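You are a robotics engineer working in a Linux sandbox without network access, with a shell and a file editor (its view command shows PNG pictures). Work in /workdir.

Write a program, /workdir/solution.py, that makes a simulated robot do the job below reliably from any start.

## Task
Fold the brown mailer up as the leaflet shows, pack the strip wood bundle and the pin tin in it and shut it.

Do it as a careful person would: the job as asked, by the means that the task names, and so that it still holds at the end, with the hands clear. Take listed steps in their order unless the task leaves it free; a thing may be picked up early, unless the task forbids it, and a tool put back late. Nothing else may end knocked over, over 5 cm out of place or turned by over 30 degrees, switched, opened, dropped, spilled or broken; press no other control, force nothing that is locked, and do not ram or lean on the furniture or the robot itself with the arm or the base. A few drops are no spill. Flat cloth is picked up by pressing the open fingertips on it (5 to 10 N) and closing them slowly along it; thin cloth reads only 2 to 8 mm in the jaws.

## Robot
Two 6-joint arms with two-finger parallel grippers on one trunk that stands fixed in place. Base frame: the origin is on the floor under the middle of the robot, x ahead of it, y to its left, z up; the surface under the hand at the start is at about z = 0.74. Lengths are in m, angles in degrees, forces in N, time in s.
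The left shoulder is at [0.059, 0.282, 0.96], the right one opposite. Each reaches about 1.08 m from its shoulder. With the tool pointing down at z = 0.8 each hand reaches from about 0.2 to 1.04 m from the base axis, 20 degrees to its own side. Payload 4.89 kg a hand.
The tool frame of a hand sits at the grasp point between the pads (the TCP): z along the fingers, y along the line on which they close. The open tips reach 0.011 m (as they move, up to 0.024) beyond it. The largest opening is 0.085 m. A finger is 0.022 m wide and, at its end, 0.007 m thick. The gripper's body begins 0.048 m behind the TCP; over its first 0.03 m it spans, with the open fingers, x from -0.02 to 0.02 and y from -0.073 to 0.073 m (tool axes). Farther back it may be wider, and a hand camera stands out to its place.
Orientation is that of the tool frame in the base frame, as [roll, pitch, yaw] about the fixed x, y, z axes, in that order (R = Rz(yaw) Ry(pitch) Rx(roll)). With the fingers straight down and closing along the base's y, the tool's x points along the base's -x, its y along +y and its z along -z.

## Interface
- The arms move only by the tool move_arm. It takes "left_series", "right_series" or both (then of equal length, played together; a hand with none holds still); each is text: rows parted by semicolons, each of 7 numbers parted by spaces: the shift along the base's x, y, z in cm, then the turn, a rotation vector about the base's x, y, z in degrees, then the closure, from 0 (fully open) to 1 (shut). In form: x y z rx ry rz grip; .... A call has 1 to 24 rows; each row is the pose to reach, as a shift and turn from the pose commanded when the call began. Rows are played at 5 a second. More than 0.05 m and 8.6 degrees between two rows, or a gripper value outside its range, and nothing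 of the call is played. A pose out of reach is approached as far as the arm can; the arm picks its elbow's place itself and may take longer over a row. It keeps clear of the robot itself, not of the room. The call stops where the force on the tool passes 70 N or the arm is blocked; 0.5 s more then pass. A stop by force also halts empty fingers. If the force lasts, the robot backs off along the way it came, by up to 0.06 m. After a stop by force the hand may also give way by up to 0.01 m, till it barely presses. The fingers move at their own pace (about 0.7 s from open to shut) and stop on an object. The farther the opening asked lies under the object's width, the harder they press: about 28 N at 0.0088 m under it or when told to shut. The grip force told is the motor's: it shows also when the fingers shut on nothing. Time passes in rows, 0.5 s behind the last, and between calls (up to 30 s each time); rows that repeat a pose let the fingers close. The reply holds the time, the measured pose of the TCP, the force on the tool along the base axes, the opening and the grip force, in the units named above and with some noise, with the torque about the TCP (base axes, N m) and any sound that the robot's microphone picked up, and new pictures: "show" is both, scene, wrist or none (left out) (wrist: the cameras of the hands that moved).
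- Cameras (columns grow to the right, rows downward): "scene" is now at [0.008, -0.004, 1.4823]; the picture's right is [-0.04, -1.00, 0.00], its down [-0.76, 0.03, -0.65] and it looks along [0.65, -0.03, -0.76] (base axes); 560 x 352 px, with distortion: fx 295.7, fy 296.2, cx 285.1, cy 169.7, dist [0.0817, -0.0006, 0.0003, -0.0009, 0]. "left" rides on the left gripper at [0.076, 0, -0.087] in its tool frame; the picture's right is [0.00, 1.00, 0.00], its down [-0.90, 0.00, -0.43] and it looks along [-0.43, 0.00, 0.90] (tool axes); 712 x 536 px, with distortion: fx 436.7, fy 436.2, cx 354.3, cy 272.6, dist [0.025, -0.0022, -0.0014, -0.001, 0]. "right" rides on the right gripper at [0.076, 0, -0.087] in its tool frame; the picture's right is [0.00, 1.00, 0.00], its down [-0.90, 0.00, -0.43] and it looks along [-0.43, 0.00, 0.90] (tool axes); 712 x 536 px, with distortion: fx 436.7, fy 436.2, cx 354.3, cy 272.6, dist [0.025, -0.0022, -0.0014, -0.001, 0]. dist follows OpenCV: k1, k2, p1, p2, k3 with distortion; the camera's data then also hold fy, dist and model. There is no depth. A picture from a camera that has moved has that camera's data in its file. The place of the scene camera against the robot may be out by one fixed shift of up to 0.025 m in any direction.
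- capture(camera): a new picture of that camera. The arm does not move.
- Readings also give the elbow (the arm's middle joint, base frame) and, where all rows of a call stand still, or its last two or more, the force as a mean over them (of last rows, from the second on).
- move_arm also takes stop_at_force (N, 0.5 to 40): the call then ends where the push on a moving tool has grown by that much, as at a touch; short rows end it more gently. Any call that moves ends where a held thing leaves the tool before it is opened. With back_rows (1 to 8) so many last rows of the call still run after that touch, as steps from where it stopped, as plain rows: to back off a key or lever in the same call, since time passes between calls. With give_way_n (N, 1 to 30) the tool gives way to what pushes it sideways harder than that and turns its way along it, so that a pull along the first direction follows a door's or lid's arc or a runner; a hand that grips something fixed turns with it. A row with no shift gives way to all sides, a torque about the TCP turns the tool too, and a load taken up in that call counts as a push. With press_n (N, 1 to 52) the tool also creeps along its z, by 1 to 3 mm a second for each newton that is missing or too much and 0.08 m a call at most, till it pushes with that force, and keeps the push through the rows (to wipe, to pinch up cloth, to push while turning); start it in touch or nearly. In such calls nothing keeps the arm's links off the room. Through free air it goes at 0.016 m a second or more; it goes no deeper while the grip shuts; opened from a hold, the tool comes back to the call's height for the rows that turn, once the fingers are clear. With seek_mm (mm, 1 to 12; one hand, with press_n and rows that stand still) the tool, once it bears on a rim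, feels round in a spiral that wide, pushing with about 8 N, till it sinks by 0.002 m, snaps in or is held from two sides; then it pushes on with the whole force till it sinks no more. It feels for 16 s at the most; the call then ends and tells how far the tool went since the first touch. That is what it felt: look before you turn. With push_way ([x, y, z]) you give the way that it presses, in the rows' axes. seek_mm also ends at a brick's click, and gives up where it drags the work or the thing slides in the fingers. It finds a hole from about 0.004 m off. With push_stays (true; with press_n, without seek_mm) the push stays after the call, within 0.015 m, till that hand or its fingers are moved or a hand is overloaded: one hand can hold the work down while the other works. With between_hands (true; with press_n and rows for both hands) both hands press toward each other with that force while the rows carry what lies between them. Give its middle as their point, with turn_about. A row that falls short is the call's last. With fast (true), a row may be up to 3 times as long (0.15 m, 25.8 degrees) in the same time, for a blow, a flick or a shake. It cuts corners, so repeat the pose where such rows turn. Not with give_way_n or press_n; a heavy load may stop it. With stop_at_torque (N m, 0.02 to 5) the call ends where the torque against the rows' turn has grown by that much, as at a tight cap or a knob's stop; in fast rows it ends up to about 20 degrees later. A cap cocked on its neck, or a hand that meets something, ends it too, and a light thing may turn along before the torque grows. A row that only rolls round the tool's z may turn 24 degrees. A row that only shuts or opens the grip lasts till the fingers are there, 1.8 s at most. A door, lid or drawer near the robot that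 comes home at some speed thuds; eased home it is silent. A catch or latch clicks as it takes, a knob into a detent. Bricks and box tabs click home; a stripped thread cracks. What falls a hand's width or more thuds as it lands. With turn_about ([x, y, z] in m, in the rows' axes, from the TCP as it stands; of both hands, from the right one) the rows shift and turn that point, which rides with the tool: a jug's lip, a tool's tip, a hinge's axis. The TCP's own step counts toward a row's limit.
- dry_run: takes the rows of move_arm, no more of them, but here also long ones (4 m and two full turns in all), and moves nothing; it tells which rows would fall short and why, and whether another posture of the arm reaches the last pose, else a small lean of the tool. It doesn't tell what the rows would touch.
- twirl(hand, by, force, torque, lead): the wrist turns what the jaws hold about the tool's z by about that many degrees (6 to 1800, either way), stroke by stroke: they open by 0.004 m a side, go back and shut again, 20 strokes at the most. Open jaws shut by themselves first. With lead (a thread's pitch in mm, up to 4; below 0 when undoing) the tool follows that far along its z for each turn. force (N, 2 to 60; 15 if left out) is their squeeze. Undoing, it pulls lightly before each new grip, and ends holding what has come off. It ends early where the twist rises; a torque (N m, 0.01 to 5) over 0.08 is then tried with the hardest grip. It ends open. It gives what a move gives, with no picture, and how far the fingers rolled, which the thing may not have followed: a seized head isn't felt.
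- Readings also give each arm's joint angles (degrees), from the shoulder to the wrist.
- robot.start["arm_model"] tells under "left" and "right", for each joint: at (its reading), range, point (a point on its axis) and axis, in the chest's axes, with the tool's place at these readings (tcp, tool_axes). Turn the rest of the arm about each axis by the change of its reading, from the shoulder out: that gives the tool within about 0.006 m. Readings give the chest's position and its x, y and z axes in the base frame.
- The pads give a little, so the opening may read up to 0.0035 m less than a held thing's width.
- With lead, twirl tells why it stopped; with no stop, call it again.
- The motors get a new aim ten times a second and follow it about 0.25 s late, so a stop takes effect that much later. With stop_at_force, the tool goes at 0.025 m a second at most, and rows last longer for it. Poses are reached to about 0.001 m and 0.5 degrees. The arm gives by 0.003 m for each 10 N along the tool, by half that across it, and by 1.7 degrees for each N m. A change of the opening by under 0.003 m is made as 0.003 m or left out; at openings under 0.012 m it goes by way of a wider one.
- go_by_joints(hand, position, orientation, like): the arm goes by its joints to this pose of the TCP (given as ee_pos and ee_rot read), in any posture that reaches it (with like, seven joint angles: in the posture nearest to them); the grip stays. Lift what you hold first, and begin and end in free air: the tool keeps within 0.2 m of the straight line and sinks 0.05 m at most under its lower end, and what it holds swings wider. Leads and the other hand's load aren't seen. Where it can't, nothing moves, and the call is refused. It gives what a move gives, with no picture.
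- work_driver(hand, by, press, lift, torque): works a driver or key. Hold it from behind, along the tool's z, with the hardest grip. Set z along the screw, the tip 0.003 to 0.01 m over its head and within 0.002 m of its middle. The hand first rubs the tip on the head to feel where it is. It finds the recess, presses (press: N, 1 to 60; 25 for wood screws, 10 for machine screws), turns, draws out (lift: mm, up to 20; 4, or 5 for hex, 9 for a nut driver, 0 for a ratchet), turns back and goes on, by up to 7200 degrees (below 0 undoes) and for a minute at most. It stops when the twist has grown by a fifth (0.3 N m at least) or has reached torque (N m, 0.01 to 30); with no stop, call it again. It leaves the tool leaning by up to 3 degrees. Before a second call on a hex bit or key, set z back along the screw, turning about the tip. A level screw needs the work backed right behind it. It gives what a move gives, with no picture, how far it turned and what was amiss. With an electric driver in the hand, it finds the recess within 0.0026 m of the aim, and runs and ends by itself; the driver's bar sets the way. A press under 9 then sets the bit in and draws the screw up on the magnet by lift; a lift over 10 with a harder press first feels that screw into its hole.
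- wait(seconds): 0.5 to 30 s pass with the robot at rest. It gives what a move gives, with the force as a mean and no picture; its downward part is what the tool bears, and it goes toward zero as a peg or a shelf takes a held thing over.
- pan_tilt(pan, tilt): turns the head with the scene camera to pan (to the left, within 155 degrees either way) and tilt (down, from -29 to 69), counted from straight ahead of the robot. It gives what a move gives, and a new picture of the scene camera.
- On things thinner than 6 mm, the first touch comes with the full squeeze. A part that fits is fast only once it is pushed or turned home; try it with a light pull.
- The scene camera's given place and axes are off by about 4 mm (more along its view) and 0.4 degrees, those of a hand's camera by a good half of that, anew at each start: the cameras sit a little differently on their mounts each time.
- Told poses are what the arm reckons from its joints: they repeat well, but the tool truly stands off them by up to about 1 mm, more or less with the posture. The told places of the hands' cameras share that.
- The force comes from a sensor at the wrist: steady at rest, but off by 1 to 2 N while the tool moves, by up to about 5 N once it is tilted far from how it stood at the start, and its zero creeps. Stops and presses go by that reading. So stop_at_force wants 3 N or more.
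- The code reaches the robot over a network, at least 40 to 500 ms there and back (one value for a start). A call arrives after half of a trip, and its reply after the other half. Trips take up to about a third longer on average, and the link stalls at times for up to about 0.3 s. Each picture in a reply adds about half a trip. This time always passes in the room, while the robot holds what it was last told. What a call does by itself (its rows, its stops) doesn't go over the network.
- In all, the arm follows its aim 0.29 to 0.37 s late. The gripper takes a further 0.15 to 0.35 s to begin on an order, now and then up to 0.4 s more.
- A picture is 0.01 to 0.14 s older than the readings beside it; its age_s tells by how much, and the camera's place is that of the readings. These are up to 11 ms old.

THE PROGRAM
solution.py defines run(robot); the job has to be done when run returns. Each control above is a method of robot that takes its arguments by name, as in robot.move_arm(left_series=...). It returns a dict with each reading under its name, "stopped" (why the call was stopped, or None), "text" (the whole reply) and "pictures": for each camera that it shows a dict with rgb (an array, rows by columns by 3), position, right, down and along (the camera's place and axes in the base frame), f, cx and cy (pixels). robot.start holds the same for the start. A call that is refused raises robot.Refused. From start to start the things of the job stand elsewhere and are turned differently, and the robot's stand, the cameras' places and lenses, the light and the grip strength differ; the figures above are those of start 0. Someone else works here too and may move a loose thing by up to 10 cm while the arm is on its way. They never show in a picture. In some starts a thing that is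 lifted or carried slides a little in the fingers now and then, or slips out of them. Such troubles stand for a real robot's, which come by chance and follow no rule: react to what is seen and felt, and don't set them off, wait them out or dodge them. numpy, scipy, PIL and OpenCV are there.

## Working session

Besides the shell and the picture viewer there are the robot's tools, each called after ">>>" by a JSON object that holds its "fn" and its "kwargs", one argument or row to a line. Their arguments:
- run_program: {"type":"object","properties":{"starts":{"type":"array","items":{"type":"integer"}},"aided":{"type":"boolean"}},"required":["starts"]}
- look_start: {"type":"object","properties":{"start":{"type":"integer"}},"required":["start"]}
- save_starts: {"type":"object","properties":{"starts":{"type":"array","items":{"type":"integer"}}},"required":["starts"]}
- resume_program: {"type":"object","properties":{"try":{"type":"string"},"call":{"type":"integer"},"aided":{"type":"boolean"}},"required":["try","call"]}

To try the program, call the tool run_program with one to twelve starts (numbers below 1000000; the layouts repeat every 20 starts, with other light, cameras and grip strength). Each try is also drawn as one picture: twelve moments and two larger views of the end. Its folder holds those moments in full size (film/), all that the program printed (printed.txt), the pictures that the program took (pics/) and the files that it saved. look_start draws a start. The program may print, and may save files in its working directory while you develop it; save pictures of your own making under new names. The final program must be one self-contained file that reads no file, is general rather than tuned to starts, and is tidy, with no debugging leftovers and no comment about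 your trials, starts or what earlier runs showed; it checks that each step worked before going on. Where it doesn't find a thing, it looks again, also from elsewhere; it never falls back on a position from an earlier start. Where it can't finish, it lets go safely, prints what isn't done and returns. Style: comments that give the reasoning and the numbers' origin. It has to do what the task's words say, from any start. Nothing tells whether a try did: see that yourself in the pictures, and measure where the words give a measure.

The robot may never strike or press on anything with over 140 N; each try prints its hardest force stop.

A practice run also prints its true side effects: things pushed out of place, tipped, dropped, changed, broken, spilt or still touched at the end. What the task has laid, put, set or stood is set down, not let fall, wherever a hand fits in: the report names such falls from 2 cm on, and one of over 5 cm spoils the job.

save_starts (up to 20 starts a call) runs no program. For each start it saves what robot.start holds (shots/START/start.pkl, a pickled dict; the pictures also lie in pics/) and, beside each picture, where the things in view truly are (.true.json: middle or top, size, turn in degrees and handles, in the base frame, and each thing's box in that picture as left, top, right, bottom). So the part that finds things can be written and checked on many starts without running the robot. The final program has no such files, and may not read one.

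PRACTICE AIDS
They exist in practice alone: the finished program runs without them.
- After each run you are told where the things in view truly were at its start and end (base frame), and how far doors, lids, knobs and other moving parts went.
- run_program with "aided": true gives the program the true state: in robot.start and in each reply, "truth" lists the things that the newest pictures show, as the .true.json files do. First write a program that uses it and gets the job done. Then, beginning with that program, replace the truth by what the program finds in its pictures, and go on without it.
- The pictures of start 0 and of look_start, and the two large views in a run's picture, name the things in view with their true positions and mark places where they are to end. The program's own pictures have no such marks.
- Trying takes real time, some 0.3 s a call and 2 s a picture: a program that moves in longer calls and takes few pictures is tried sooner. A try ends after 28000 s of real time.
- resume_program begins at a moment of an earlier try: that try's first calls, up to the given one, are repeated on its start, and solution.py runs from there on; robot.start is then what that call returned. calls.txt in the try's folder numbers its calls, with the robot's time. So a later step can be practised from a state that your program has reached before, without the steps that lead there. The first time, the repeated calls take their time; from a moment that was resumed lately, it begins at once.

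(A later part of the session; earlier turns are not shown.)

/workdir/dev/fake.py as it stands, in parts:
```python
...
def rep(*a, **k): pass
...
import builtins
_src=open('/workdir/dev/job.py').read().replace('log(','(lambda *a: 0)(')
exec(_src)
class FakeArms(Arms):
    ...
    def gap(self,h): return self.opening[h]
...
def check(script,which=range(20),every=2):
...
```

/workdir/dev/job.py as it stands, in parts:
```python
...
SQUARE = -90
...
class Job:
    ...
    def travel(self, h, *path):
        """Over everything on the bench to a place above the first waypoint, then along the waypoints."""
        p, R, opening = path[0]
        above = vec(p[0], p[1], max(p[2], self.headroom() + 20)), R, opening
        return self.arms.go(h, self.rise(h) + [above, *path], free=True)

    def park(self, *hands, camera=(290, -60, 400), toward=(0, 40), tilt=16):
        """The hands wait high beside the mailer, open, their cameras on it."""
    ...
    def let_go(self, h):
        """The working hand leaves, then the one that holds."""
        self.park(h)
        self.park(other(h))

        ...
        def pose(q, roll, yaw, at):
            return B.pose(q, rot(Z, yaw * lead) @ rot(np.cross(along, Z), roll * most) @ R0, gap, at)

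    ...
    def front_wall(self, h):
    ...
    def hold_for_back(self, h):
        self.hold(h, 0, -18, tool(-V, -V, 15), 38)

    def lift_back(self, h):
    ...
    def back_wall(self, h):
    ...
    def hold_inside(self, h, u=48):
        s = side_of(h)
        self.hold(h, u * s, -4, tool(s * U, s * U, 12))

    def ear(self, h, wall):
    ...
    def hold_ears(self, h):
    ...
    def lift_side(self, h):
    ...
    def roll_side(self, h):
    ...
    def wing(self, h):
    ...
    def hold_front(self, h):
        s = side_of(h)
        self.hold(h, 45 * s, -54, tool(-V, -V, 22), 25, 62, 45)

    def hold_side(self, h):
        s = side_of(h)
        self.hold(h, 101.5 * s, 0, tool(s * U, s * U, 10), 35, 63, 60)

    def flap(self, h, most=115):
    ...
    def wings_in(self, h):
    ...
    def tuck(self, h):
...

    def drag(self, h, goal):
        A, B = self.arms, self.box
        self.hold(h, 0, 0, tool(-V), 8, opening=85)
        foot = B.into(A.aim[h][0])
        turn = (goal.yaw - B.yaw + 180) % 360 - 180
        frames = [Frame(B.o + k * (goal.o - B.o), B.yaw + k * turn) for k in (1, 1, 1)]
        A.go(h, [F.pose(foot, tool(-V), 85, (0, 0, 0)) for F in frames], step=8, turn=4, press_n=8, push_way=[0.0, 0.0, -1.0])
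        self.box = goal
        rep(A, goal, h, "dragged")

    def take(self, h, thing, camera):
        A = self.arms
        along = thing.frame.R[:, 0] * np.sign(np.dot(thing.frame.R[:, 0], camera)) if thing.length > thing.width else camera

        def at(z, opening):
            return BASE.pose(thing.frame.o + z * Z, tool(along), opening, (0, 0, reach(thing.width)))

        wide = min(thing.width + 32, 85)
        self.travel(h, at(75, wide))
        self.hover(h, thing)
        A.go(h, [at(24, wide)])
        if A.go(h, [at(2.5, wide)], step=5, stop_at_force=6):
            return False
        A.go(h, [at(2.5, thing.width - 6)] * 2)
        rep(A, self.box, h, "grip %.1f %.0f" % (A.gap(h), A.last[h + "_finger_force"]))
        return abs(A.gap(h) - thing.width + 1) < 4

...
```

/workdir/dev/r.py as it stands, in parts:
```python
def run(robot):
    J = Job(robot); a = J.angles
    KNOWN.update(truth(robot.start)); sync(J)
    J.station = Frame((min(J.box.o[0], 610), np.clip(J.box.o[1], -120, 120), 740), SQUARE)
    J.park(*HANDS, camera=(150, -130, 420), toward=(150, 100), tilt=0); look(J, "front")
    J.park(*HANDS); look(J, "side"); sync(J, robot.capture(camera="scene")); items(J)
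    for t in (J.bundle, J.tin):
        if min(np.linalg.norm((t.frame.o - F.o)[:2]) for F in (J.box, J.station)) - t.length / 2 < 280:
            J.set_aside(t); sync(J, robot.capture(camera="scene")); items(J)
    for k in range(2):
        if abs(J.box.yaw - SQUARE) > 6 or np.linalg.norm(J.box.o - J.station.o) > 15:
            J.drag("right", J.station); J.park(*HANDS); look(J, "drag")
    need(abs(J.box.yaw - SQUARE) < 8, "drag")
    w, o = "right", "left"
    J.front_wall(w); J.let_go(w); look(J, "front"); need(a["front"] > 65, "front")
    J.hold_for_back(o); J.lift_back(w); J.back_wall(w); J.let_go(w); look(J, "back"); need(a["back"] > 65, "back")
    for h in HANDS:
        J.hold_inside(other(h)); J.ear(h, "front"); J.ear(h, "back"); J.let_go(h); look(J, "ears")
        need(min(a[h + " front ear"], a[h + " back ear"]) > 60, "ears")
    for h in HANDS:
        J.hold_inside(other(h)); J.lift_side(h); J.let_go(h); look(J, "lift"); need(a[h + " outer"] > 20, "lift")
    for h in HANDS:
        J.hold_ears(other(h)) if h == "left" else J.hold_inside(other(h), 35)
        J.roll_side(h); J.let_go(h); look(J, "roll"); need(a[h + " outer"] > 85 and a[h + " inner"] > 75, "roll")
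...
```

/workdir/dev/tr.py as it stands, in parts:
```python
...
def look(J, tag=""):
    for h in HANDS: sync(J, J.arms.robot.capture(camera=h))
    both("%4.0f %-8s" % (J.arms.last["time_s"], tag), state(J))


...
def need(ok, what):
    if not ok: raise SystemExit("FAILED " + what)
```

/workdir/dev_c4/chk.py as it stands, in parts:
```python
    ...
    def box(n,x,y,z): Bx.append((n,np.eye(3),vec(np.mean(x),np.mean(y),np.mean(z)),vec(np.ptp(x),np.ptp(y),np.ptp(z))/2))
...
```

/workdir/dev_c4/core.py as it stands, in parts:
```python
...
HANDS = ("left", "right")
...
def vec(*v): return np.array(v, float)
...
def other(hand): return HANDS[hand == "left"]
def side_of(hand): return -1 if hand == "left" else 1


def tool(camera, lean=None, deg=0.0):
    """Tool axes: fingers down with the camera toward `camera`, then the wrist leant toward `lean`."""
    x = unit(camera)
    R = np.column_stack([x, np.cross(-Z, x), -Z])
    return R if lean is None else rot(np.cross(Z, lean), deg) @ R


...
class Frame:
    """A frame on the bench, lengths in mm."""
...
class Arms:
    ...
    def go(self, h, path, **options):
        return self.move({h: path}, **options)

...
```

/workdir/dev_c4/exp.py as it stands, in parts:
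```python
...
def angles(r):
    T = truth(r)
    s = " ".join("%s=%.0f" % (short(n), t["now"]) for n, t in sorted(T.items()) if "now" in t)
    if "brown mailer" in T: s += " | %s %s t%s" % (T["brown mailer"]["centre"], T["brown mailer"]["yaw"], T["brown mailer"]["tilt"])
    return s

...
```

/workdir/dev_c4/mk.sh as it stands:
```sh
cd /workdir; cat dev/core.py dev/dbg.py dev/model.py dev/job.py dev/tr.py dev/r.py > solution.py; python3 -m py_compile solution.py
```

>>> {"fn": "run_program", "kwargs": {
  "starts": [0,10],
  "aided": true
}}

```text
start 0: the program crashed; ended at 58 s after 31 calls; force stops 0; side effects: none; picture: runs/039_start0/film.png
truly, at the start (base frame, m): brown mailer middle [0.615, 0.001, 0.741], turned -133.0 degrees; strip wood bundle middle [0.711, 0.258, 0.749], turned 72.0 degrees; brown mailer inside top [0.618, -0.002, 0.743], turned -133.0 degrees; pin tin middle [0.652, -0.357, 0.749], turned -101.0 degrees; brown mailer right lid wing middle [0.66, -0.188, 0.741], turned to 0.0 degrees (shut 90.0, open 0.0); brown mailer right back ear middle [0.594, -0.138, 0.741], turned to 0.0 degrees (shut 90.0, open 0.0); brown mailer right inner wall middle [0.482, -0.14, 0.741], turned to -0.0 degrees (shut 90.0, open 0.0); brown mailer right wall top middle [0.505, -0.116, 0.741], turned to -0.0 degrees (shut 90.0, open 0.0); brown mailer left front ear middle [0.635, 0.14, 0.741], turned to -0.0 degrees (shut 90.0, open 0.0); brown mailer right outer wall middle [0.528, -0.091, 0.741], turned to -0.0 degrees (shut 90.0, open 0.0); brown mailer left inner wall middle [0.747, 0.142, 0.741], turned to -0.0 degrees (shut 90.0, open 0.0); brown mailer left wall top middle [0.725, 0.118, 0.741], turned to -0.0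 degrees (shut 90.0, open 0.0); brown mailer left outer wall middle [0.701, 0.093, 0.741], turned to -0.0 degrees (shut 90.0, open 0.0); brown mailer lid middle [0.733, -0.11, 0.741], turned to -0.0 degrees (shut 90.0, open 0.0); brown mailer back wall middle [0.674, -0.055, 0.741], turned to -0.0 degrees (shut 90.0, open 0.0); brown mailer tuck flap middle [0.789, -0.163, 0.741], turned to -0.0 degrees (shut 90.0, open 0.0)
truly, at the end (base frame, m): brown mailer middle [0.613, -0.001, 0.742], turned -132.0 degrees; strip wood bundle middle [0.711, 0.366, 0.749], turned 72.0 degrees; brown mailer inside top [0.616, -0.004, 0.743], turned -132.0 degrees; pin tin middle [0.652, -0.357, 0.749], turned -101.0 degrees; brown mailer right back ear middle [0.597, -0.141, 0.742], turned to 0.0 degrees (shut 90.0, open 0.0); brown mailer left front ear middle [0.629, 0.138, 0.742], turned to 0.0 degrees (shut 90.0, open 0.0); brown mailer right lid wing middle [0.663, -0.189, 0.742], turned to 0.0 degrees (shut 90.0, open 0.0); brown mailer right wall top middle [0.506, -0.121, 0.742], turned to -0.0 degrees (shut 90.0, open 0.0); brown mailer right inner wall middle [0.484, -0.145, 0.742], turned to -0.0 degrees (shut 90.0, open 0.0); brown mailer right outer wall middle [0.529, -0.096, 0.742], turned to 0.0 degrees (shut 90.0, open 0.0); brown mailer front wall middle [0.552, 0.053, 0.742], turned to 0.0 degrees (shut 90.0, open 0.0); brown mailer left outer wall middle [0.697, 0.093, 0.742], turned to 0.0 degrees (shut 90.0, open 0.0); brown mailer left wall top middle [0.72, 0.119, 0.742], turned to -0.0 degrees (shut 90.0, open 0.0); brown mailer back wall middle [0.674, -0.056, 0.741], turned to 0.0 degrees (shut 90.0, open 0.0); brown mailer left inner wall middle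 [0.742, 0.143, 0.742], turned to -0.0 degrees (shut 90.0, open 0.0); brown mailer lid middle [0.734, -0.109, 0.742], turned to 0.0 degrees (shut 90.0, open 0.0)
truly, parts that move: brown mailer right lid wing turns from 90 (shut) to 0 (open) degrees: 0 at the start, 0 to 0 on the way, 0 at the end; brown mailer right back ear turns from 90 (shut) to 0 (open) degrees: 0 at the start, 0 to 0 on the way, 0 at the end; brown mailer right inner wall turns from 90 (shut) to 0 (open) degrees: -0 at the start, -0 to -0 on the way, -0 at the end; brown mailer right wall top turns from 90 (shut) to 0 (open) degrees: -0 at the start, -0 to -0 on the way, -0 at the end; brown mailer left front ear turns from 90 (shut) to 0 (open) degrees: -0 at the start, -0 to -0 on the way, 0 at the end; brown mailer right outer wall turns from 90 (shut) to 0 (open) degrees: -0 at the start, -0 to -0 on the way, 0 at the end; brown mailer left inner wall turns from 90 (shut) to 0 (open) degrees: -0 at the start, -0 to -0 on the way, -0 at the end; brown mailer left wall top turns from 90 (shut) to 0 (open) degrees: -0 at the start, -0 to -0 on the way, -0 at the end
   2 front    615,1,-133 W0/-0 E-0/0/-0/0 L-0/-0/-0 R-0/-0/-0 G0/0 LF-0/-0
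   6 side     615,1,-133 W0/-0 E-0/0/-0/0 L-0/-0/-0 R-0/-0/-0 G0/0 LF-0/-0
   items [-253. -105.    0.] 205 [237. 271.   0.] 32
   items [-332. -179.    0.] 205 [237. 271.   0.] 32
  41 drag     613,0,-132 W0/0 E0/0/0/0 L0/-0/-0 R0/-0/-0 G0/0 LF0/-0
  57 drag     613,-1,-132 W0/0 E0/0/0/0 L0/-0/-0 R0/-0/-0 G0/0 LF0/-0
FAILED drag

start 10: the program crashed; ended at 56 s after 31 calls; force stops 0; side effects: none; picture: runs/039_start10/film.png
truly, at the start (base frame, m): brown mailer middle [0.698, 0.056, 0.741], turned -131.0 degrees; strip wood bundle middle [0.669, 0.276, 0.749], turned -63.0 degrees; brown mailer inside top [0.701, 0.053, 0.743], turned -131.0 degrees; pin tin middle [0.712, -0.343, 0.749], turned -103.0 degrees; brown mailer right inner wall middle [0.571, -0.09, 0.741], turned to -0.0 degrees (shut 90.0, open 0.0); brown mailer right lid wing middle [0.751, -0.131, 0.741], turned to 0.0 degrees (shut 90.0, open 0.0); brown mailer right back ear middle [0.684, -0.084, 0.741], turned to 0.0 degrees (shut 90.0, open 0.0); brown mailer right wall top middle [0.593, -0.065, 0.741], turned to -0.0 degrees (shut 90.0, open 0.0); brown mailer left front ear middle [0.712, 0.196, 0.741], turned to -0.0 degrees (shut 90.0, open 0.0); brown mailer right outer wall middle [0.615, -0.04, 0.741], turned to -0.0 degrees (shut 90.0, open 0.0); brown mailer front wall middle [0.636, 0.109, 0.741], turned to 0.0 degrees (shut 90.0, open 0.0); brown mailer left outer wall middle [0.781, 0.152, 0.741], turned to -0.0 degrees (shut 90.0, open 0.0); brown mailer left wall top middle [0.803, 0.177, 0.741], turned to -0.0 degrees (shut 90.0, open 0.0); brown mailer right front ear middle [0.562, 0.022, 0.741], turned to -0.0 degrees (shut 90.0, open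 0.0); brown mailer lid middle [0.821, -0.051, 0.741], turned to -0.0 degrees (shut 90.0, open 0.0); brown mailer left inner wall middle [0.825, 0.202, 0.741], turned to -0.0 degrees (shut 90.0, open 0.0)
truly, at the end (base frame, m): brown mailer middle [0.622, 0.06, 0.741], turned -111.0 degrees; strip wood bundle middle [0.67, 0.421, 0.749], turned -63.0 degrees; brown mailer inside top [0.626, 0.058, 0.743], turned -111.0 degrees; pin tin middle [0.712, -0.343, 0.749], turned -103.0 degrees; brown mailer right inner wall middle [0.551, -0.12, 0.742], turned to -0.0 degrees (shut 90.0, open 0.0); brown mailer right wall top middle [0.564, -0.09, 0.742], turned to 0.0 degrees (shut 90.0, open 0.0); brown mailer left front ear middle [0.589, 0.196, 0.742], turned to 0.0 degrees (shut 90.0, open 0.0); brown mailer right outer wall middle [0.576, -0.058, 0.742], turned to 0.0 degrees (shut 90.0, open 0.0); brown mailer right back ear middle [0.655, -0.077, 0.742], turned to 0.0 degrees (shut 90.0, open 0.0); brown mailer left wall top middle [0.681, 0.209, 0.742], turned to 0.0 degrees (shut 90.0, open 0.0); brown mailer left inner wall middle [0.693, 0.239, 0.742], turned to -0.0 degrees (shut 90.0, open 0.0); brown mailer left outer wall middle [0.669, 0.177, 0.742], turned to 0.0 degrees (shut 90.0, open 0.0); brown mailer right front ear middle [0.505, -0.018, 0.742], turned to 0.0 degrees (shut 90.0, open 0.0); brown mailer right lid wing middle [0.734, -0.099, 0.742], turned to 0.0 degrees (shut 90.0, open 0.0); brown mailer front wall middle [0.546, 0.09, 0.742], turned to 0.1 degrees (shut 90.0, open 0.0); brown mailer left back ear middle [0.739, 0.137, 0.742], turned to 0.1 degrees (shut 90.0, open 0.0)
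truly, parts that move: brown mailer right inner wall turns from 90 (shut) to 0 (open) degrees: -0 at the start, -0 to -0 on the way, -0 at the end; brown mailer right lid wing turns from 90 (shut) to 0 (open) degrees: 0 at the start, 0 to 0 on the way, 0 at the end; brown mailer right back ear turns from 90 (shut) to 0 (open) degrees: 0 at the start, 0 to 0 on the way, 0 at the end; brown mailer right wall top turns from 90 (shut) to 0 (open) degrees: -0 at the start, -0 to -0 on the way, 0 at the end; brown mailer left front ear turns from 90 (shut) to 0 (open) degrees: -0 at the start, -0 to -0 on the way, 0 at the end; brown mailer right outer wall turns from 90 (shut) to 0 (open) degrees: -0 at the start, -0 to -0 on the way, 0 at the end; brown mailer front wall turns from 90 (shut) to 0 (open) degrees: 0 at the start, 0 to 0.1 on the way, 0.1 at the end; brown mailer left outer wall turns from 90 (shut) to 0 (open) degrees: -0 at the start, -0 to -0 on the way, 0 at the end
   2 front    698,56,-131 W0/-0 E-0/0/-0/0 L-0/-0/-0 R-0/-0/-0 G0/0 LF-0/0
   6 side     698,56,-131 W0/-0 E-0/0/-0/0 L-0/-0/-0 R-0/-0/-0 G0/0 LF-0/0
   items [-147. -166.    0.] 68 [292. 272.   0.] 28
   items [-257. -261.    0.] 68 [292. 272.   0.] 28
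  40 drag     635,62,-116 W0/-0 E0/0/0/0 L0/0/0 R0/0/0 G0/0 LF0/0
  55 drag     622,60,-111 W0/-0 E0/0/0/0 L0/0/-0 R0/0/-0 G0/0 LF0/0
FAILED drag
```

```bash
cd /workdir
python3 - <<'E'
s=open('/workdir/dev/job.py').read()
a=s.index('    def drag(self'); b=s.index('    def take(self')
s=s[:a]+'''    def square(self, h):
        A, B, goal = self.arms, self.box, self.station
        R, foot = tool(side_of(h) * U), vec(0, -51.5, 28)
        self.travel(h, B.pose(foot + 50 * Z, R, 56), B.pose(foot, R, 56))
        A.go(h, [B.pose(foot, R)] * 2)
        rep(A, B, h, "pinched %.1f" % A.gap(h))
        turn = (goal.yaw - B.yaw + 180) % 360 - 180
        path = [Frame(B.o + k * (goal.o - B.o), B.yaw + k * turn).pose(foot + 1.5 * Z, R) for k in np.linspace(0, 1, 7)]
        A.go(h, path + [goal.pose(foot, R)] + [goal.pose(foot, R, 40)] * 2, step=15, turn=5)
        self.box = goal
        rep(A, goal, h, "squared")

'''+s[b:]
open('/workdir/dev/job.py','w').write(s)
s=open('/workdir/dev/r.py').read()
a=s.index('    for k in range(2)'); b=s.index('    J.hold_for_back')
s=s[:a]+'''    far = "left" if J.box.yaw < SQUARE else "right"
    J.front_wall(far); J.let_go(far); look(J, "front"); need(a["front"] > 65, "front")
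    if abs(J.box.yaw - SQUARE) > 6 or np.linalg.norm(J.box.o - J.station.o) > 15:
        J.square(other(far)); J.park(*HANDS); look(J, "square")
    need(abs(J.box.yaw - SQUARE) < 8, "square")
    w = "right" if J.box.o[1] < 0 else "left"; o = other(w)
'''+s[b:]
open('/workdir/dev/r.py','w').write(s)
E
cat > tmp/c5.py <<'E'
exec(open('/workdir/dev/fake.py').read())
def script(J):
    A=J.arms
    J.station = Frame((min(J.box.o[0], 610), np.clip(J.box.o[1], -120, 120), 740), SQUARE)
    A.tag='cal'; J.park(*HANDS, camera=(150, -130, 420), toward=(150, 100), tilt=0); J.park(*HANDS)
    far = "left" if J.box.yaw < SQUARE else "right"
    A.tag='front'; J.front_wall(far); J.let_go(far)
    A.tag='square'; J.square(other(far)); J.park(*HANDS)
    w = "right" if J.box.o[1] < 0 else "left"; o = other(w)
    A.tag='back'; J.hold_for_back(o); J.lift_back(w); J.back_wall(w); J.let_go(w)
    for h in HANDS:
        J.angles.update({h+' front ear':-39,h+' back ear':-39})
        A.tag='ears'; J.hold_inside(other(h)); J.ear(h,'front'); J.ear(h,'back'); J.let_go(h)
    for h in HANDS:
        A.tag='lift'; J.hold_inside(other(h)); J.lift_side(h); J.let_go(h)
        A.tag='roll'; J.hold_ears(other(h)); J.roll_side(h); J.let_go(h)
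    for h in HANDS:
        A.tag='wing'; J.hold_inside(other(h),35); J.wing(h); J.let_go(h)
    A.tag='flap'; J.hold_front(o); J.flap(w); J.let_go(w); A.tag='wings'; J.wings_in(w); J.let_go(w); A.tag='tuck'; J.hold_side(o); J.tuck(w)
import sys
check(script,[int(a) for a in sys.argv[1:]],3)
E
python3 tmp/c5.py 0 1 2 3 4 5 6 7 8 9 > tmp/o1 2>&1 & python3 tmp/c5.py 10 11 12 13 14 15 16 17 18 19 > tmp/o2 2>&1; wait; cat tmp/o1 tmp/o2; sh dev/mk.sh
```

```text
park         elbow 85@0,85@1,85@2 limit 80@0 sing 76@4 low 409@0 arms 378@4
cal          elbow 74@4,76@8,77@2 limit 79@9 sing 74@4 low 424@3 arms 200@6
front        elbow 86@4,86@8,88@2 limit 66@8 sing 63@5 low 106@7 arms 55@4
square       elbow 89@0,90@3,92@4 limit 72@0 sing 74@4 low 140@8 arms 171@8
back         elbow 31@0,33@3,40@5 limit 41@0 sing 57@1 low 77@8 arms 82@4
ears         elbow 78@4,79@2,80@8 limit 59@4 sing 38@2 low 69@8 arms 143@8
lift         elbow 78@4,78@2,80@8 limit 62@9 sing 60@5 low 112@9 arms 138@8
roll         elbow 75@4,75@2,80@8 limit 68@4 sing 74@4 low 121@8 arms 70@8
wing         elbow 36@8,39@4,39@2 limit 51@8 sing 41@4 low 112@1 arms 148@8
flap         elbow 70@0,70@3,72@8 limit 65@9 sing 55@8 low 164@6 arms 89@9
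wings        elbow 93@8,94@4,94@2 limit 77@4 sing 45@9 low 160@0 arms 242@9
tuck         elbow 72@0,74@3,79@5 limit 56@6 sing 66@6 low 165@7 arms 44@9
park         elbow 85@10,85@11,85@12 limit 70@12 sing 76@17 low 409@10 arms 378@17
cal          elbow 73@10,75@17,90@18 limit 67@12 sing 74@17 low 424@10 arms 200@17
front        elbow 83@10,86@17,100@18 limit 62@10 sing 63@14 low 106@15 arms 55@15
square       elbow 66@10,86@18,92@17 limit 60@10 sing 74@12 low 140@13 arms 167@17
back         elbow 40@10,42@13,51@17 limit 45@10 sing 57@10 low 77@13 arms 82@17
ears         elbow 81@17,86@10,89@13 limit 57@14 sing 38@12 low 69@13 arms 143@13
lift         elbow 81@17,86@10,92@13 limit 55@12 sing 60@10 low 112@18 arms 138@13
roll         elbow 77@17,83@10,86@18 limit 67@12 sing 74@12 low 121@13 arms 70@13
wing         elbow 42@10,45@17,46@13 limit 53@10 sing 40@12 low 112@14 arms 148@13
flap         elbow 72@13,73@10,78@17 limit 63@12 sing 55@12 low 164@10 arms 89@18
wings        elbow 96@17,96@10,100@18 limit 67@12 sing 45@12 low 160@10 arms 242@12
tuck         elbow 76@10,79@13,82@18 limit 55@14 sing 65@14 low 165@19 arms 44@18
```

>>> {"fn": "run_program", "kwargs": {
  "starts": [0,10],
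  "aided": true
}}

```text
start 0: the program crashed; ended at 131 s after 58 calls; force stops 1, the hardest at 70 N; side effects: mailer is still touched; mailer flap is still touched; picture: runs/040_start0/film.png
truly, at the start (base frame, m): brown mailer middle [0.615, 0.001, 0.741], turned -133.0 degrees; strip wood bundle middle [0.711, 0.258, 0.749], turned 72.0 degrees; brown mailer inside top [0.618, -0.002, 0.743], turned -133.0 degrees; pin tin middle [0.652, -0.357, 0.749], turned -101.0 degrees; brown mailer right lid wing middle [0.66, -0.188, 0.741], turned to 0.0 degrees (shut 90.0, open 0.0); brown mailer right back ear middle [0.594, -0.138, 0.741], turned to 0.0 degrees (shut 90.0, open 0.0); brown mailer right inner wall middle [0.482, -0.14, 0.741], turned to -0.0 degrees (shut 90.0, open 0.0); brown mailer right wall top middle [0.505, -0.116, 0.741], turned to -0.0 degrees (shut 90.0, open 0.0); brown mailer left front ear middle [0.635, 0.14, 0.741], turned to -0.0 degrees (shut 90.0, open 0.0); brown mailer right outer wall middle [0.528, -0.091, 0.741], turned to -0.0 degrees (shut 90.0, open 0.0); brown mailer left inner wall middle [0.747, 0.142, 0.741], turned to -0.0 degrees (shut 90.0, open 0.0); brown mailer left wall top middle [0.725, 0.118, 0.741], turned to -0.0 degrees (shut 90.0, open 0.0); brown mailer left outer wall middle [0.701, 0.093, 0.741], turned to -0.0 degrees (shut 90.0, open 0.0); brown mailer lid middle [0.733, -0.11, 0.741], turned to -0.0 degrees (shut 90.0, open 0.0); brown mailer back wall middle [0.674, -0.055, 0.741], turned to -0.0 degrees (shut 90.0, open 0.0); brown mailer tuck flap middle [0.789, -0.163, 0.741], turned to -0.0 degrees (shut 90.0, open 0.0)
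truly, at the end (base frame, m): brown mailer middle [0.564, -0.011, 0.741], turned -85.0 degrees; strip wood bundle middle [0.711, 0.366, 0.749], turned 72.0 degrees; brown mailer inside top [0.568, -0.011, 0.743], turned -85.0 degrees; pin tin middle [0.652, -0.357, 0.749], turned -101.0 degrees; brown mailer back wall middle [0.613, -0.006, 0.772], turned to 94.5 degrees (shut 90.0, open 0.0); brown mailer tuck flap middle [0.734, 0.005, 0.827], turned to -4.5 degrees (shut 90.0, open 0.0); brown mailer front wall middle [0.511, -0.016, 0.772], turned to 87.7 degrees (shut 90.0, open 0.0); brown mailer lid middle [0.659, -0.002, 0.813], turned to -82.4 degrees (shut 90.0, open 0.0); brown mailer left back ear middle [0.602, 0.108, 0.77], turned to -0.5 degrees (shut 90.0, open 0.0); brown mailer left outer wall middle [0.552, 0.115, 0.742], turned to 0.2 degrees (shut 90.0, open 0.0); brown mailer right back ear middle [0.624, -0.121, 0.77], turned to -0.5 degrees (shut 90.0, open 0.0); brown mailer left lid wing middle [0.649, 0.104, 0.813], turned to 1.2 degrees (shut 90.0, open 0.0); brown mailer left front ear middle [0.487, 0.092, 0.77], turned to -39.0 degrees (shut 90.0, open 0.0); brown mailer right outer wall middle [0.576, -0.137, 0.742], turned to 0.0 degrees (shut 90.0, open 0.0); brown mailer right lid wing middle [0.669, -0.108, 0.813], turned to 0.0 degrees (shut 90.0, open 0.0); brown mailer right front ear middle [0.507, -0.127, 0.77], turned to -39.9 degrees (shut 90.0, open 0.0)
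truly, parts that move: brown mailer right lid wing turns from 90 (shut) to 0 (open) degrees: 0 at the start, 0 to 0 on the way, 0 at the end; brown mailer right back ear turns from 90 (shut) to 0 (open) degrees: 0 at the start, -0.5 to 0.1 on the way, -0.5 at the end; brown mailer right inner wall turns from 90 (shut) to 0 (open) degrees: -0 at the start, -0 to -0 on the way, -0 at the end; brown mailer right wall top turns from 90 (shut) to 0 (open) degrees: -0 at the start, -0 to -0 on the way, -0 at the end; brown mailer left front ear turns from 90 (shut) to 0 (open) degrees: -0 at the start, -76.1 to -0 on the way, -39 at the end; brown mailer right outer wall turns from 90 (shut) to 0 (open) degrees: -0 at the start, -0 to 0.1 on the way, 0 at the end; brown mailer left inner wall turns from 90 (shut) to 0 (open) degrees: -0 at the start, -0 to -0 on the way, -0 at the end; brown mailer left wall top turns from 90 (shut) to 0 (open) degrees: -0 at the start, -0 to -0 on the way, -0 at the end
   2 front    615,1,-133 W0/-0 E-0/0/-0/0 L-0/-0/-0 R-0/-0/-0 G0/0 LF-0/-0
   6 side     615,1,-133 W0/-0 E-0/0/-0/0 L-0/-0/-0 R-0/-0/-0 G0/0 LF-0/-0
   items [-253. -105.    0.] 205 [237. 271.   0.] 32
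   items [-332. -179.    0.] 205 [237. 271.   0.] 32
  71 front    617,0,-134 W89/0 E-39/0/-40/0 L0/-0/-0 R0/-0/-0 G0/0 LF-0/-0
  85 square   610,1,-90 W89/0 E-39/0/-40/0 L0/-0/-0 R0/-0/-0 G0/0 LF-0/-0
FORCE STOP stopped in row 9 (right hand): the force on the tool passed its limit at 70 N (the reading

start 10: the program crashed; ended at 175 s after 74 calls; force stops 1, the hardest at 75 N; side effects: mailer is still touched; mailer left side is still touched; picture: runs/040_start10/film.png
truly, at the start (base frame, m): brown mailer middle [0.698, 0.056, 0.741], turned -131.0 degrees; strip wood bundle middle [0.669, 0.276, 0.749], turned -63.0 degrees; brown mailer inside top [0.701, 0.053, 0.743], turned -131.0 degrees; pin tin middle [0.712, -0.343, 0.749], turned -103.0 degrees; brown mailer right inner wall middle [0.571, -0.09, 0.741], turned to -0.0 degrees (shut 90.0, open 0.0); brown mailer right lid wing middle [0.751, -0.131, 0.741], turned to 0.0 degrees (shut 90.0, open 0.0); brown mailer right back ear middle [0.684, -0.084, 0.741], turned to 0.0 degrees (shut 90.0, open 0.0); brown mailer right wall top middle [0.593, -0.065, 0.741], turned to -0.0 degrees (shut 90.0, open 0.0); brown mailer left front ear middle [0.712, 0.196, 0.741], turned to -0.0 degrees (shut 90.0, open 0.0); brown mailer right outer wall middle [0.615, -0.04, 0.741], turned to -0.0 degrees (shut 90.0, open 0.0); brown mailer front wall middle [0.636, 0.109, 0.741], turned to 0.0 degrees (shut 90.0, open 0.0); brown mailer left outer wall middle [0.781, 0.152, 0.741], turned to -0.0 degrees (shut 90.0, open 0.0); brown mailer left wall top middle [0.803, 0.177, 0.741], turned to -0.0 degrees (shut 90.0, open 0.0); brown mailer right front ear middle [0.562, 0.022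, 0.741], turned to -0.0 degrees (shut 90.0, open 0.0); brown mailer lid middle [0.821, -0.051, 0.741], turned to -0.0 degrees (shut 90.0, open 0.0); brown mailer left inner wall middle [0.825, 0.202, 0.741], turned to -0.0 degrees (shut 90.0, open 0.0)
truly, at the end (base frame, m): brown mailer middle [0.609, 0.057, 0.741], turned -89.0 degrees; strip wood bundle middle [0.674, 0.414, 0.749], turned -63.0 degrees; brown mailer inside top [0.613, 0.057, 0.743], turned -89.0 degrees; pin tin middle [0.712, -0.343, 0.749], turned -103.0 degrees; brown mailer left outer wall middle [0.607, 0.183, 0.741], turned to -0.0 degrees (shut 90.0, open 0.0); brown mailer left wall top middle [0.606, 0.217, 0.742], turned to 1.3 degrees (shut 90.0, open 0.0); brown mailer left back ear middle [0.677, 0.167, 0.769], turned to -42.2 degrees (shut 90.0, open 0.0); brown mailer left inner wall middle [0.606, 0.25, 0.742], turned to 0.0 degrees (shut 90.0, open 0.0); brown mailer front wall middle [0.552, 0.056, 0.771], turned to 80.2 degrees (shut 90.0, open 0.0); brown mailer right outer wall middle [0.611, -0.07, 0.742], turned to 0.0 degrees (shut 90.0, open 0.0); brown mailer back wall middle [0.663, 0.057, 0.772], turned to 84.5 degrees (shut 90.0, open 0.0); brown mailer left front ear middle [0.573, 0.151, 0.774], turned to 83.1 degrees (shut 90.0, open 0.0); brown mailer right front ear middle [0.54, -0.054, 0.768], turned to -39.9 degrees (shut 90.0, open 0.0); brown mailer right back ear middle [0.68, -0.051, 0.769], turned to -42.0 degrees (shut 90.0, open 0.0); brown mailer left lid wing middle [0.701, 0.165, 0.837], turned to 1.2 degrees (shut 90.0, open 0.0); brown mailer right wall top middle [0.612, -0.104, 0.742], turned to -0.0 degrees (shut 90.0, open 0.0)
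truly, parts that move: brown mailer right inner wall turns from 90 (shut) to 0 (open) degrees: -0 at the start, -0 to -0 on the way, -0 at the end; brown mailer right lid wing turns from 90 (shut) to 0 (open) degrees: 0 at the start, 0 to 0.2 on the way, 0.2 at the end; brown mailer right back ear turns from 90 (shut) to 0 (open) degrees: 0 at the start, -78.9 to 0.1 on the way, -42 at the end; brown mailer right wall top turns from 90 (shut) to 0 (open) degrees: -0 at the start, -0 to -0 on the way, -0 at the end; brown mailer left front ear turns from 90 (shut) to 0 (open) degrees: -0 at the start, -76.9 to 159.9 on the way, 83.1 at the end; brown mailer right outer wall turns from 90 (shut) to 0 (open) degrees: -0 at the start, -0 to 0.5 on the way, 0 at the end; brown mailer front wall turns from 90 (shut) to 0 (open) degrees: 0 at the start, 0 to 161.6 on the way, 80.2 at the end; brown mailer left outer wall turns from 90 (shut) to 0 (open) degrees: -0 at the start, -0 to 0.1 on the way, -0 at the end
   2 front    698,56,-131 W0/-0 E-0/0/-0/0 L-0/-0/-0 R-0/-0/-0 G0/0 LF-0/0
   6 side     698,56,-131 W0/-0 E-0/0/-0/0 L-0/-0/-0 R-0/-0/-0 G0/0 LF-0/0
   items [-147. -166.    0.] 68 [292. 272.   0.] 28
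   items [-254. -253.    0.] 68 [292. 272.   0.] 28
  69 front    699,56,-132 W89/0 E-39/0/-40/0 L0/-0/-0 R0/-0/-0 G0/0 LF-0/0
  83 square   610,56,-90 W89/0 E-39/0/-40/0 L0/-0/-0 R0/-0/-0 G0/0 LF-0/0
 150 back     608,56,-89 W89/160 E-39/-42/-40/-42 L0/-0/-0 R0/-0/-0 G1/0 LF-41/-74
FORCE STOP stopped in row 12 (left hand): the force on the tool passed its limit at 75 N (the reading
```

```bash
cd /workdir; tail -22 runs/040_start0/log.txt | cut -c1-150; echo; sed -n '/square /,$p' runs/040_start10/log.txt | cut -c1-170
```

```text
floor 0.9
   45 edge    l -64.6 -111.0 0.5 F -1.3 -7.6 0.5 
   52 walked  l -42.4 -108.6 0.7 F -1.2 -8.4 -1.3 FW=9
   angle 11.4 depth 10.9 offset [-0.   2.4  0.8]
   54 40      l -42.2 -107.7 31.0 F -0.4 -4.2 -2.1 FW=38
   59 167     l -62.0 -10.1 19.9 F 2.3 -7.2 12.7 FW=158 LFE=-66 RFE=-66
   61 folded  l -62.1 -8.7 16.8 F 3.5 -14.6 23.3 FW=162 LFE=-76 RFE=-79
  71 front    617,0,-134 W89/0 E-39/0/-40/0 L0/-0/-0 R0/-0/-0 G0/0 LF-0/-0
   76 pinched 2.9 r 0.0 -51.6 25.6 F -0.3 0.6 0.1 FW=90 LFE=-39 RFE=-40
   81 squared r 0.1 -51.7 25.8 F -0.1 0.3 0.4 FW=89 LFE=-39 RFE=-40
  85 square   610,1,-90 W89/0 E-39/0/-40/0 L0/-0/-0 R0/-0/-0 G0/0 LF-0/-0
   93 hold    r 0.2 -18.3 5.2 F 6.7 -7.5 36.6 FW=89 LFE=-39 RFE=-40
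floor 1.0
  105 edge    l -94.1 203.7 0.6 F -1.3 8.1 0.6 FW=89 LFE=-39 RFE=-40
  112 walked  l -114.4 196.5 2.0 F -4.1 7.7 -0.1 BW=3 FW=89 LFE=-39 LLW=-3 LID=3 RFE=-40
   angle 8.3 depth 20.4 offset [-0.6  3.4  2.2]
  114 20      l -112.9 191.6 31.4 F -5.9 6.4 -0.2 BW=11 FW=89 LFE=-39 LLW=-2 LID=9 RFE=-40
  117 44      l -111.8 159.8 84.6 F 1.4 4.3 1.9 BW=34 FW=89 LFE=-39 LLW=5 LID=14 RFE=-40
  119 106     l -112.3 17.3 117.4 F 0.3 1.7 0.3 BW=103 FW=89 LFE=-39 LLW=7 LID=7 RFE=-40
  122 40      l -111.5 171.2 68.4 F -2.5 0.7 1.1 BW=44 FW=89 LFE=-39 LLW=1 LID=1 RFE=-40
  123 off     l -155.0 170.7 68.7 F 0.6 -0.0 0.5 BW=44 FW=89 LFE=-39 LLW=1 LID=1 RFE=-40
  128 down    l -27.7 250.3 60.0 F -6.3 7.6 4.0 BW=74 FW=88 LFE=-39 LLW=1 LID=-48 RFE=-40 TF=-14

  83 square   610,56,-90 W89/0 E-39/0/-40/0 L0/-0/-0 R0/-0/-0 G0/0 LF-0/0
   91 hold    r -0.2 -17.6 5.0 F 8.1 -7.0 38.2 FW=89 LFE=-39 RFE=-40
floor 0.6
  103 edge    l -93.5 202.8 1.5 F -1.4 7.6 -0.2 FW=89 LFE=-39 RFE=-40
  110 walked  l -114.4 195.1 2.4 F -4.3 6.6 0.4 BW=3 FW=89 LFE=-39 LLW=-2 LID=3 RFE=-40
   angle 8.3 depth 20.4 offset [-0.2  2.2  1.8]
  112 20      l -112.3 189.8 32.4 F -3.2 3.5 0.4 BW=12 FW=89 LFE=-39 LLW=2 LID=9 RFE=-40
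  115 44      l -111.9 159.0 84.0 F 2.9 3.0 0.8 BW=35 FW=89 LFE=-39 LLW=4 LID=12 RFE=-40
  118 106     l -112.5 17.8 118.0 F 3.0 1.4 1.6 BW=102 FW=89 LFE=-39 LLW=6 LID=7 RFE=-40
  120 40      l -111.9 170.6 70.2 F -2.1 -0.4 1.1 BW=44 FW=89 LFE=-39 LLW=1 LID=1 RFE=-40
  121 off     l -155.1 170.8 68.9 F 2.0 -0.1 1.0 BW=44 FW=89 LFE=-39 LLW=1 LID=1 RFE=-40
  126 down    l -28.2 251.1 62.2 F -3.3 5.9 4.7 BW=62 FW=89 LFE=-39 LLW=1 LID=-23 RFE=-40 TF=-39
  129 corner  l -22.9 101.8 15.2 F 1.5 1.4 0.4 BW=83 FW=89 LFE=-39 LLW=1 LID=-6 RFE=-40 TF=-138
  132 100     l -22.4 50.5 50.7 F 1.9 2.8 -2.6 BW=93 FW=89 LFE=-39 LLW=1 LID=-5 RFE=-40 TF=-69
  135 168     l -22.1 10.8 30.1 F 5.0 17.5 23.7 BW=149 FW=89 LBE=-31 LFE=-39 LLW=1 LID=-64 RBE=-31 RFE=-40 TF=-69
  138 folded  l -22.0 6.4 21.3 F 3.9 14.0 27.3 BW=162 FW=89 LBE=-79 LFE=-39 LLW=1 LID=-76 RBE=-79 RFE=-40 TF=-69
  138 holder  r -0.6 -19.9 5.0 F 5.2 -9.4 37.3 BW=162 FW=89 LBE=-79 LFE=-39 LLW=1 LID=-76 RBE=-79 RFE=-40 TF=-69
 150 back     608,56,-89 W89/160 E-39/-42/-40/-42 L0/-0/-0 R0/-0/-0 G1/0 LF-41/-74
  157 hold    r 47.8 -4.0 4.7 F 2.6 -6.4 24.6 BW=90 FW=89 LBE=-42 LFE=-39 LID=-41 RBE=-42 RFE=-40
  161 at ear  l -116.0 -103.6 14.3 F 4.2 -0.1 1.7 BW=90 FW=89 LFE=-39 LID=-41 RBE=-42 RFE=-40
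  166 folded  l -63.8 -30.4 17.5 F 3.6 0.8 1.9 BW=90 FW=80 LBE=-42 LFE=160 LID=-41 RBE=-42 RFE=-40
  169 left    l -168.5 -31.7 69.6 F 4.0 -0.2 1.2 BW=90 FW=80 LFE=83 LID=-41 RBE=-42 RFE=-40
  172 at ear  l -115.5 66.2 36.2 F 4.2 -0.1 1.6 BW=85 FW=80 LBE=-53 LFE=83 LLW=1 RBE=-42 RFE=-40
```

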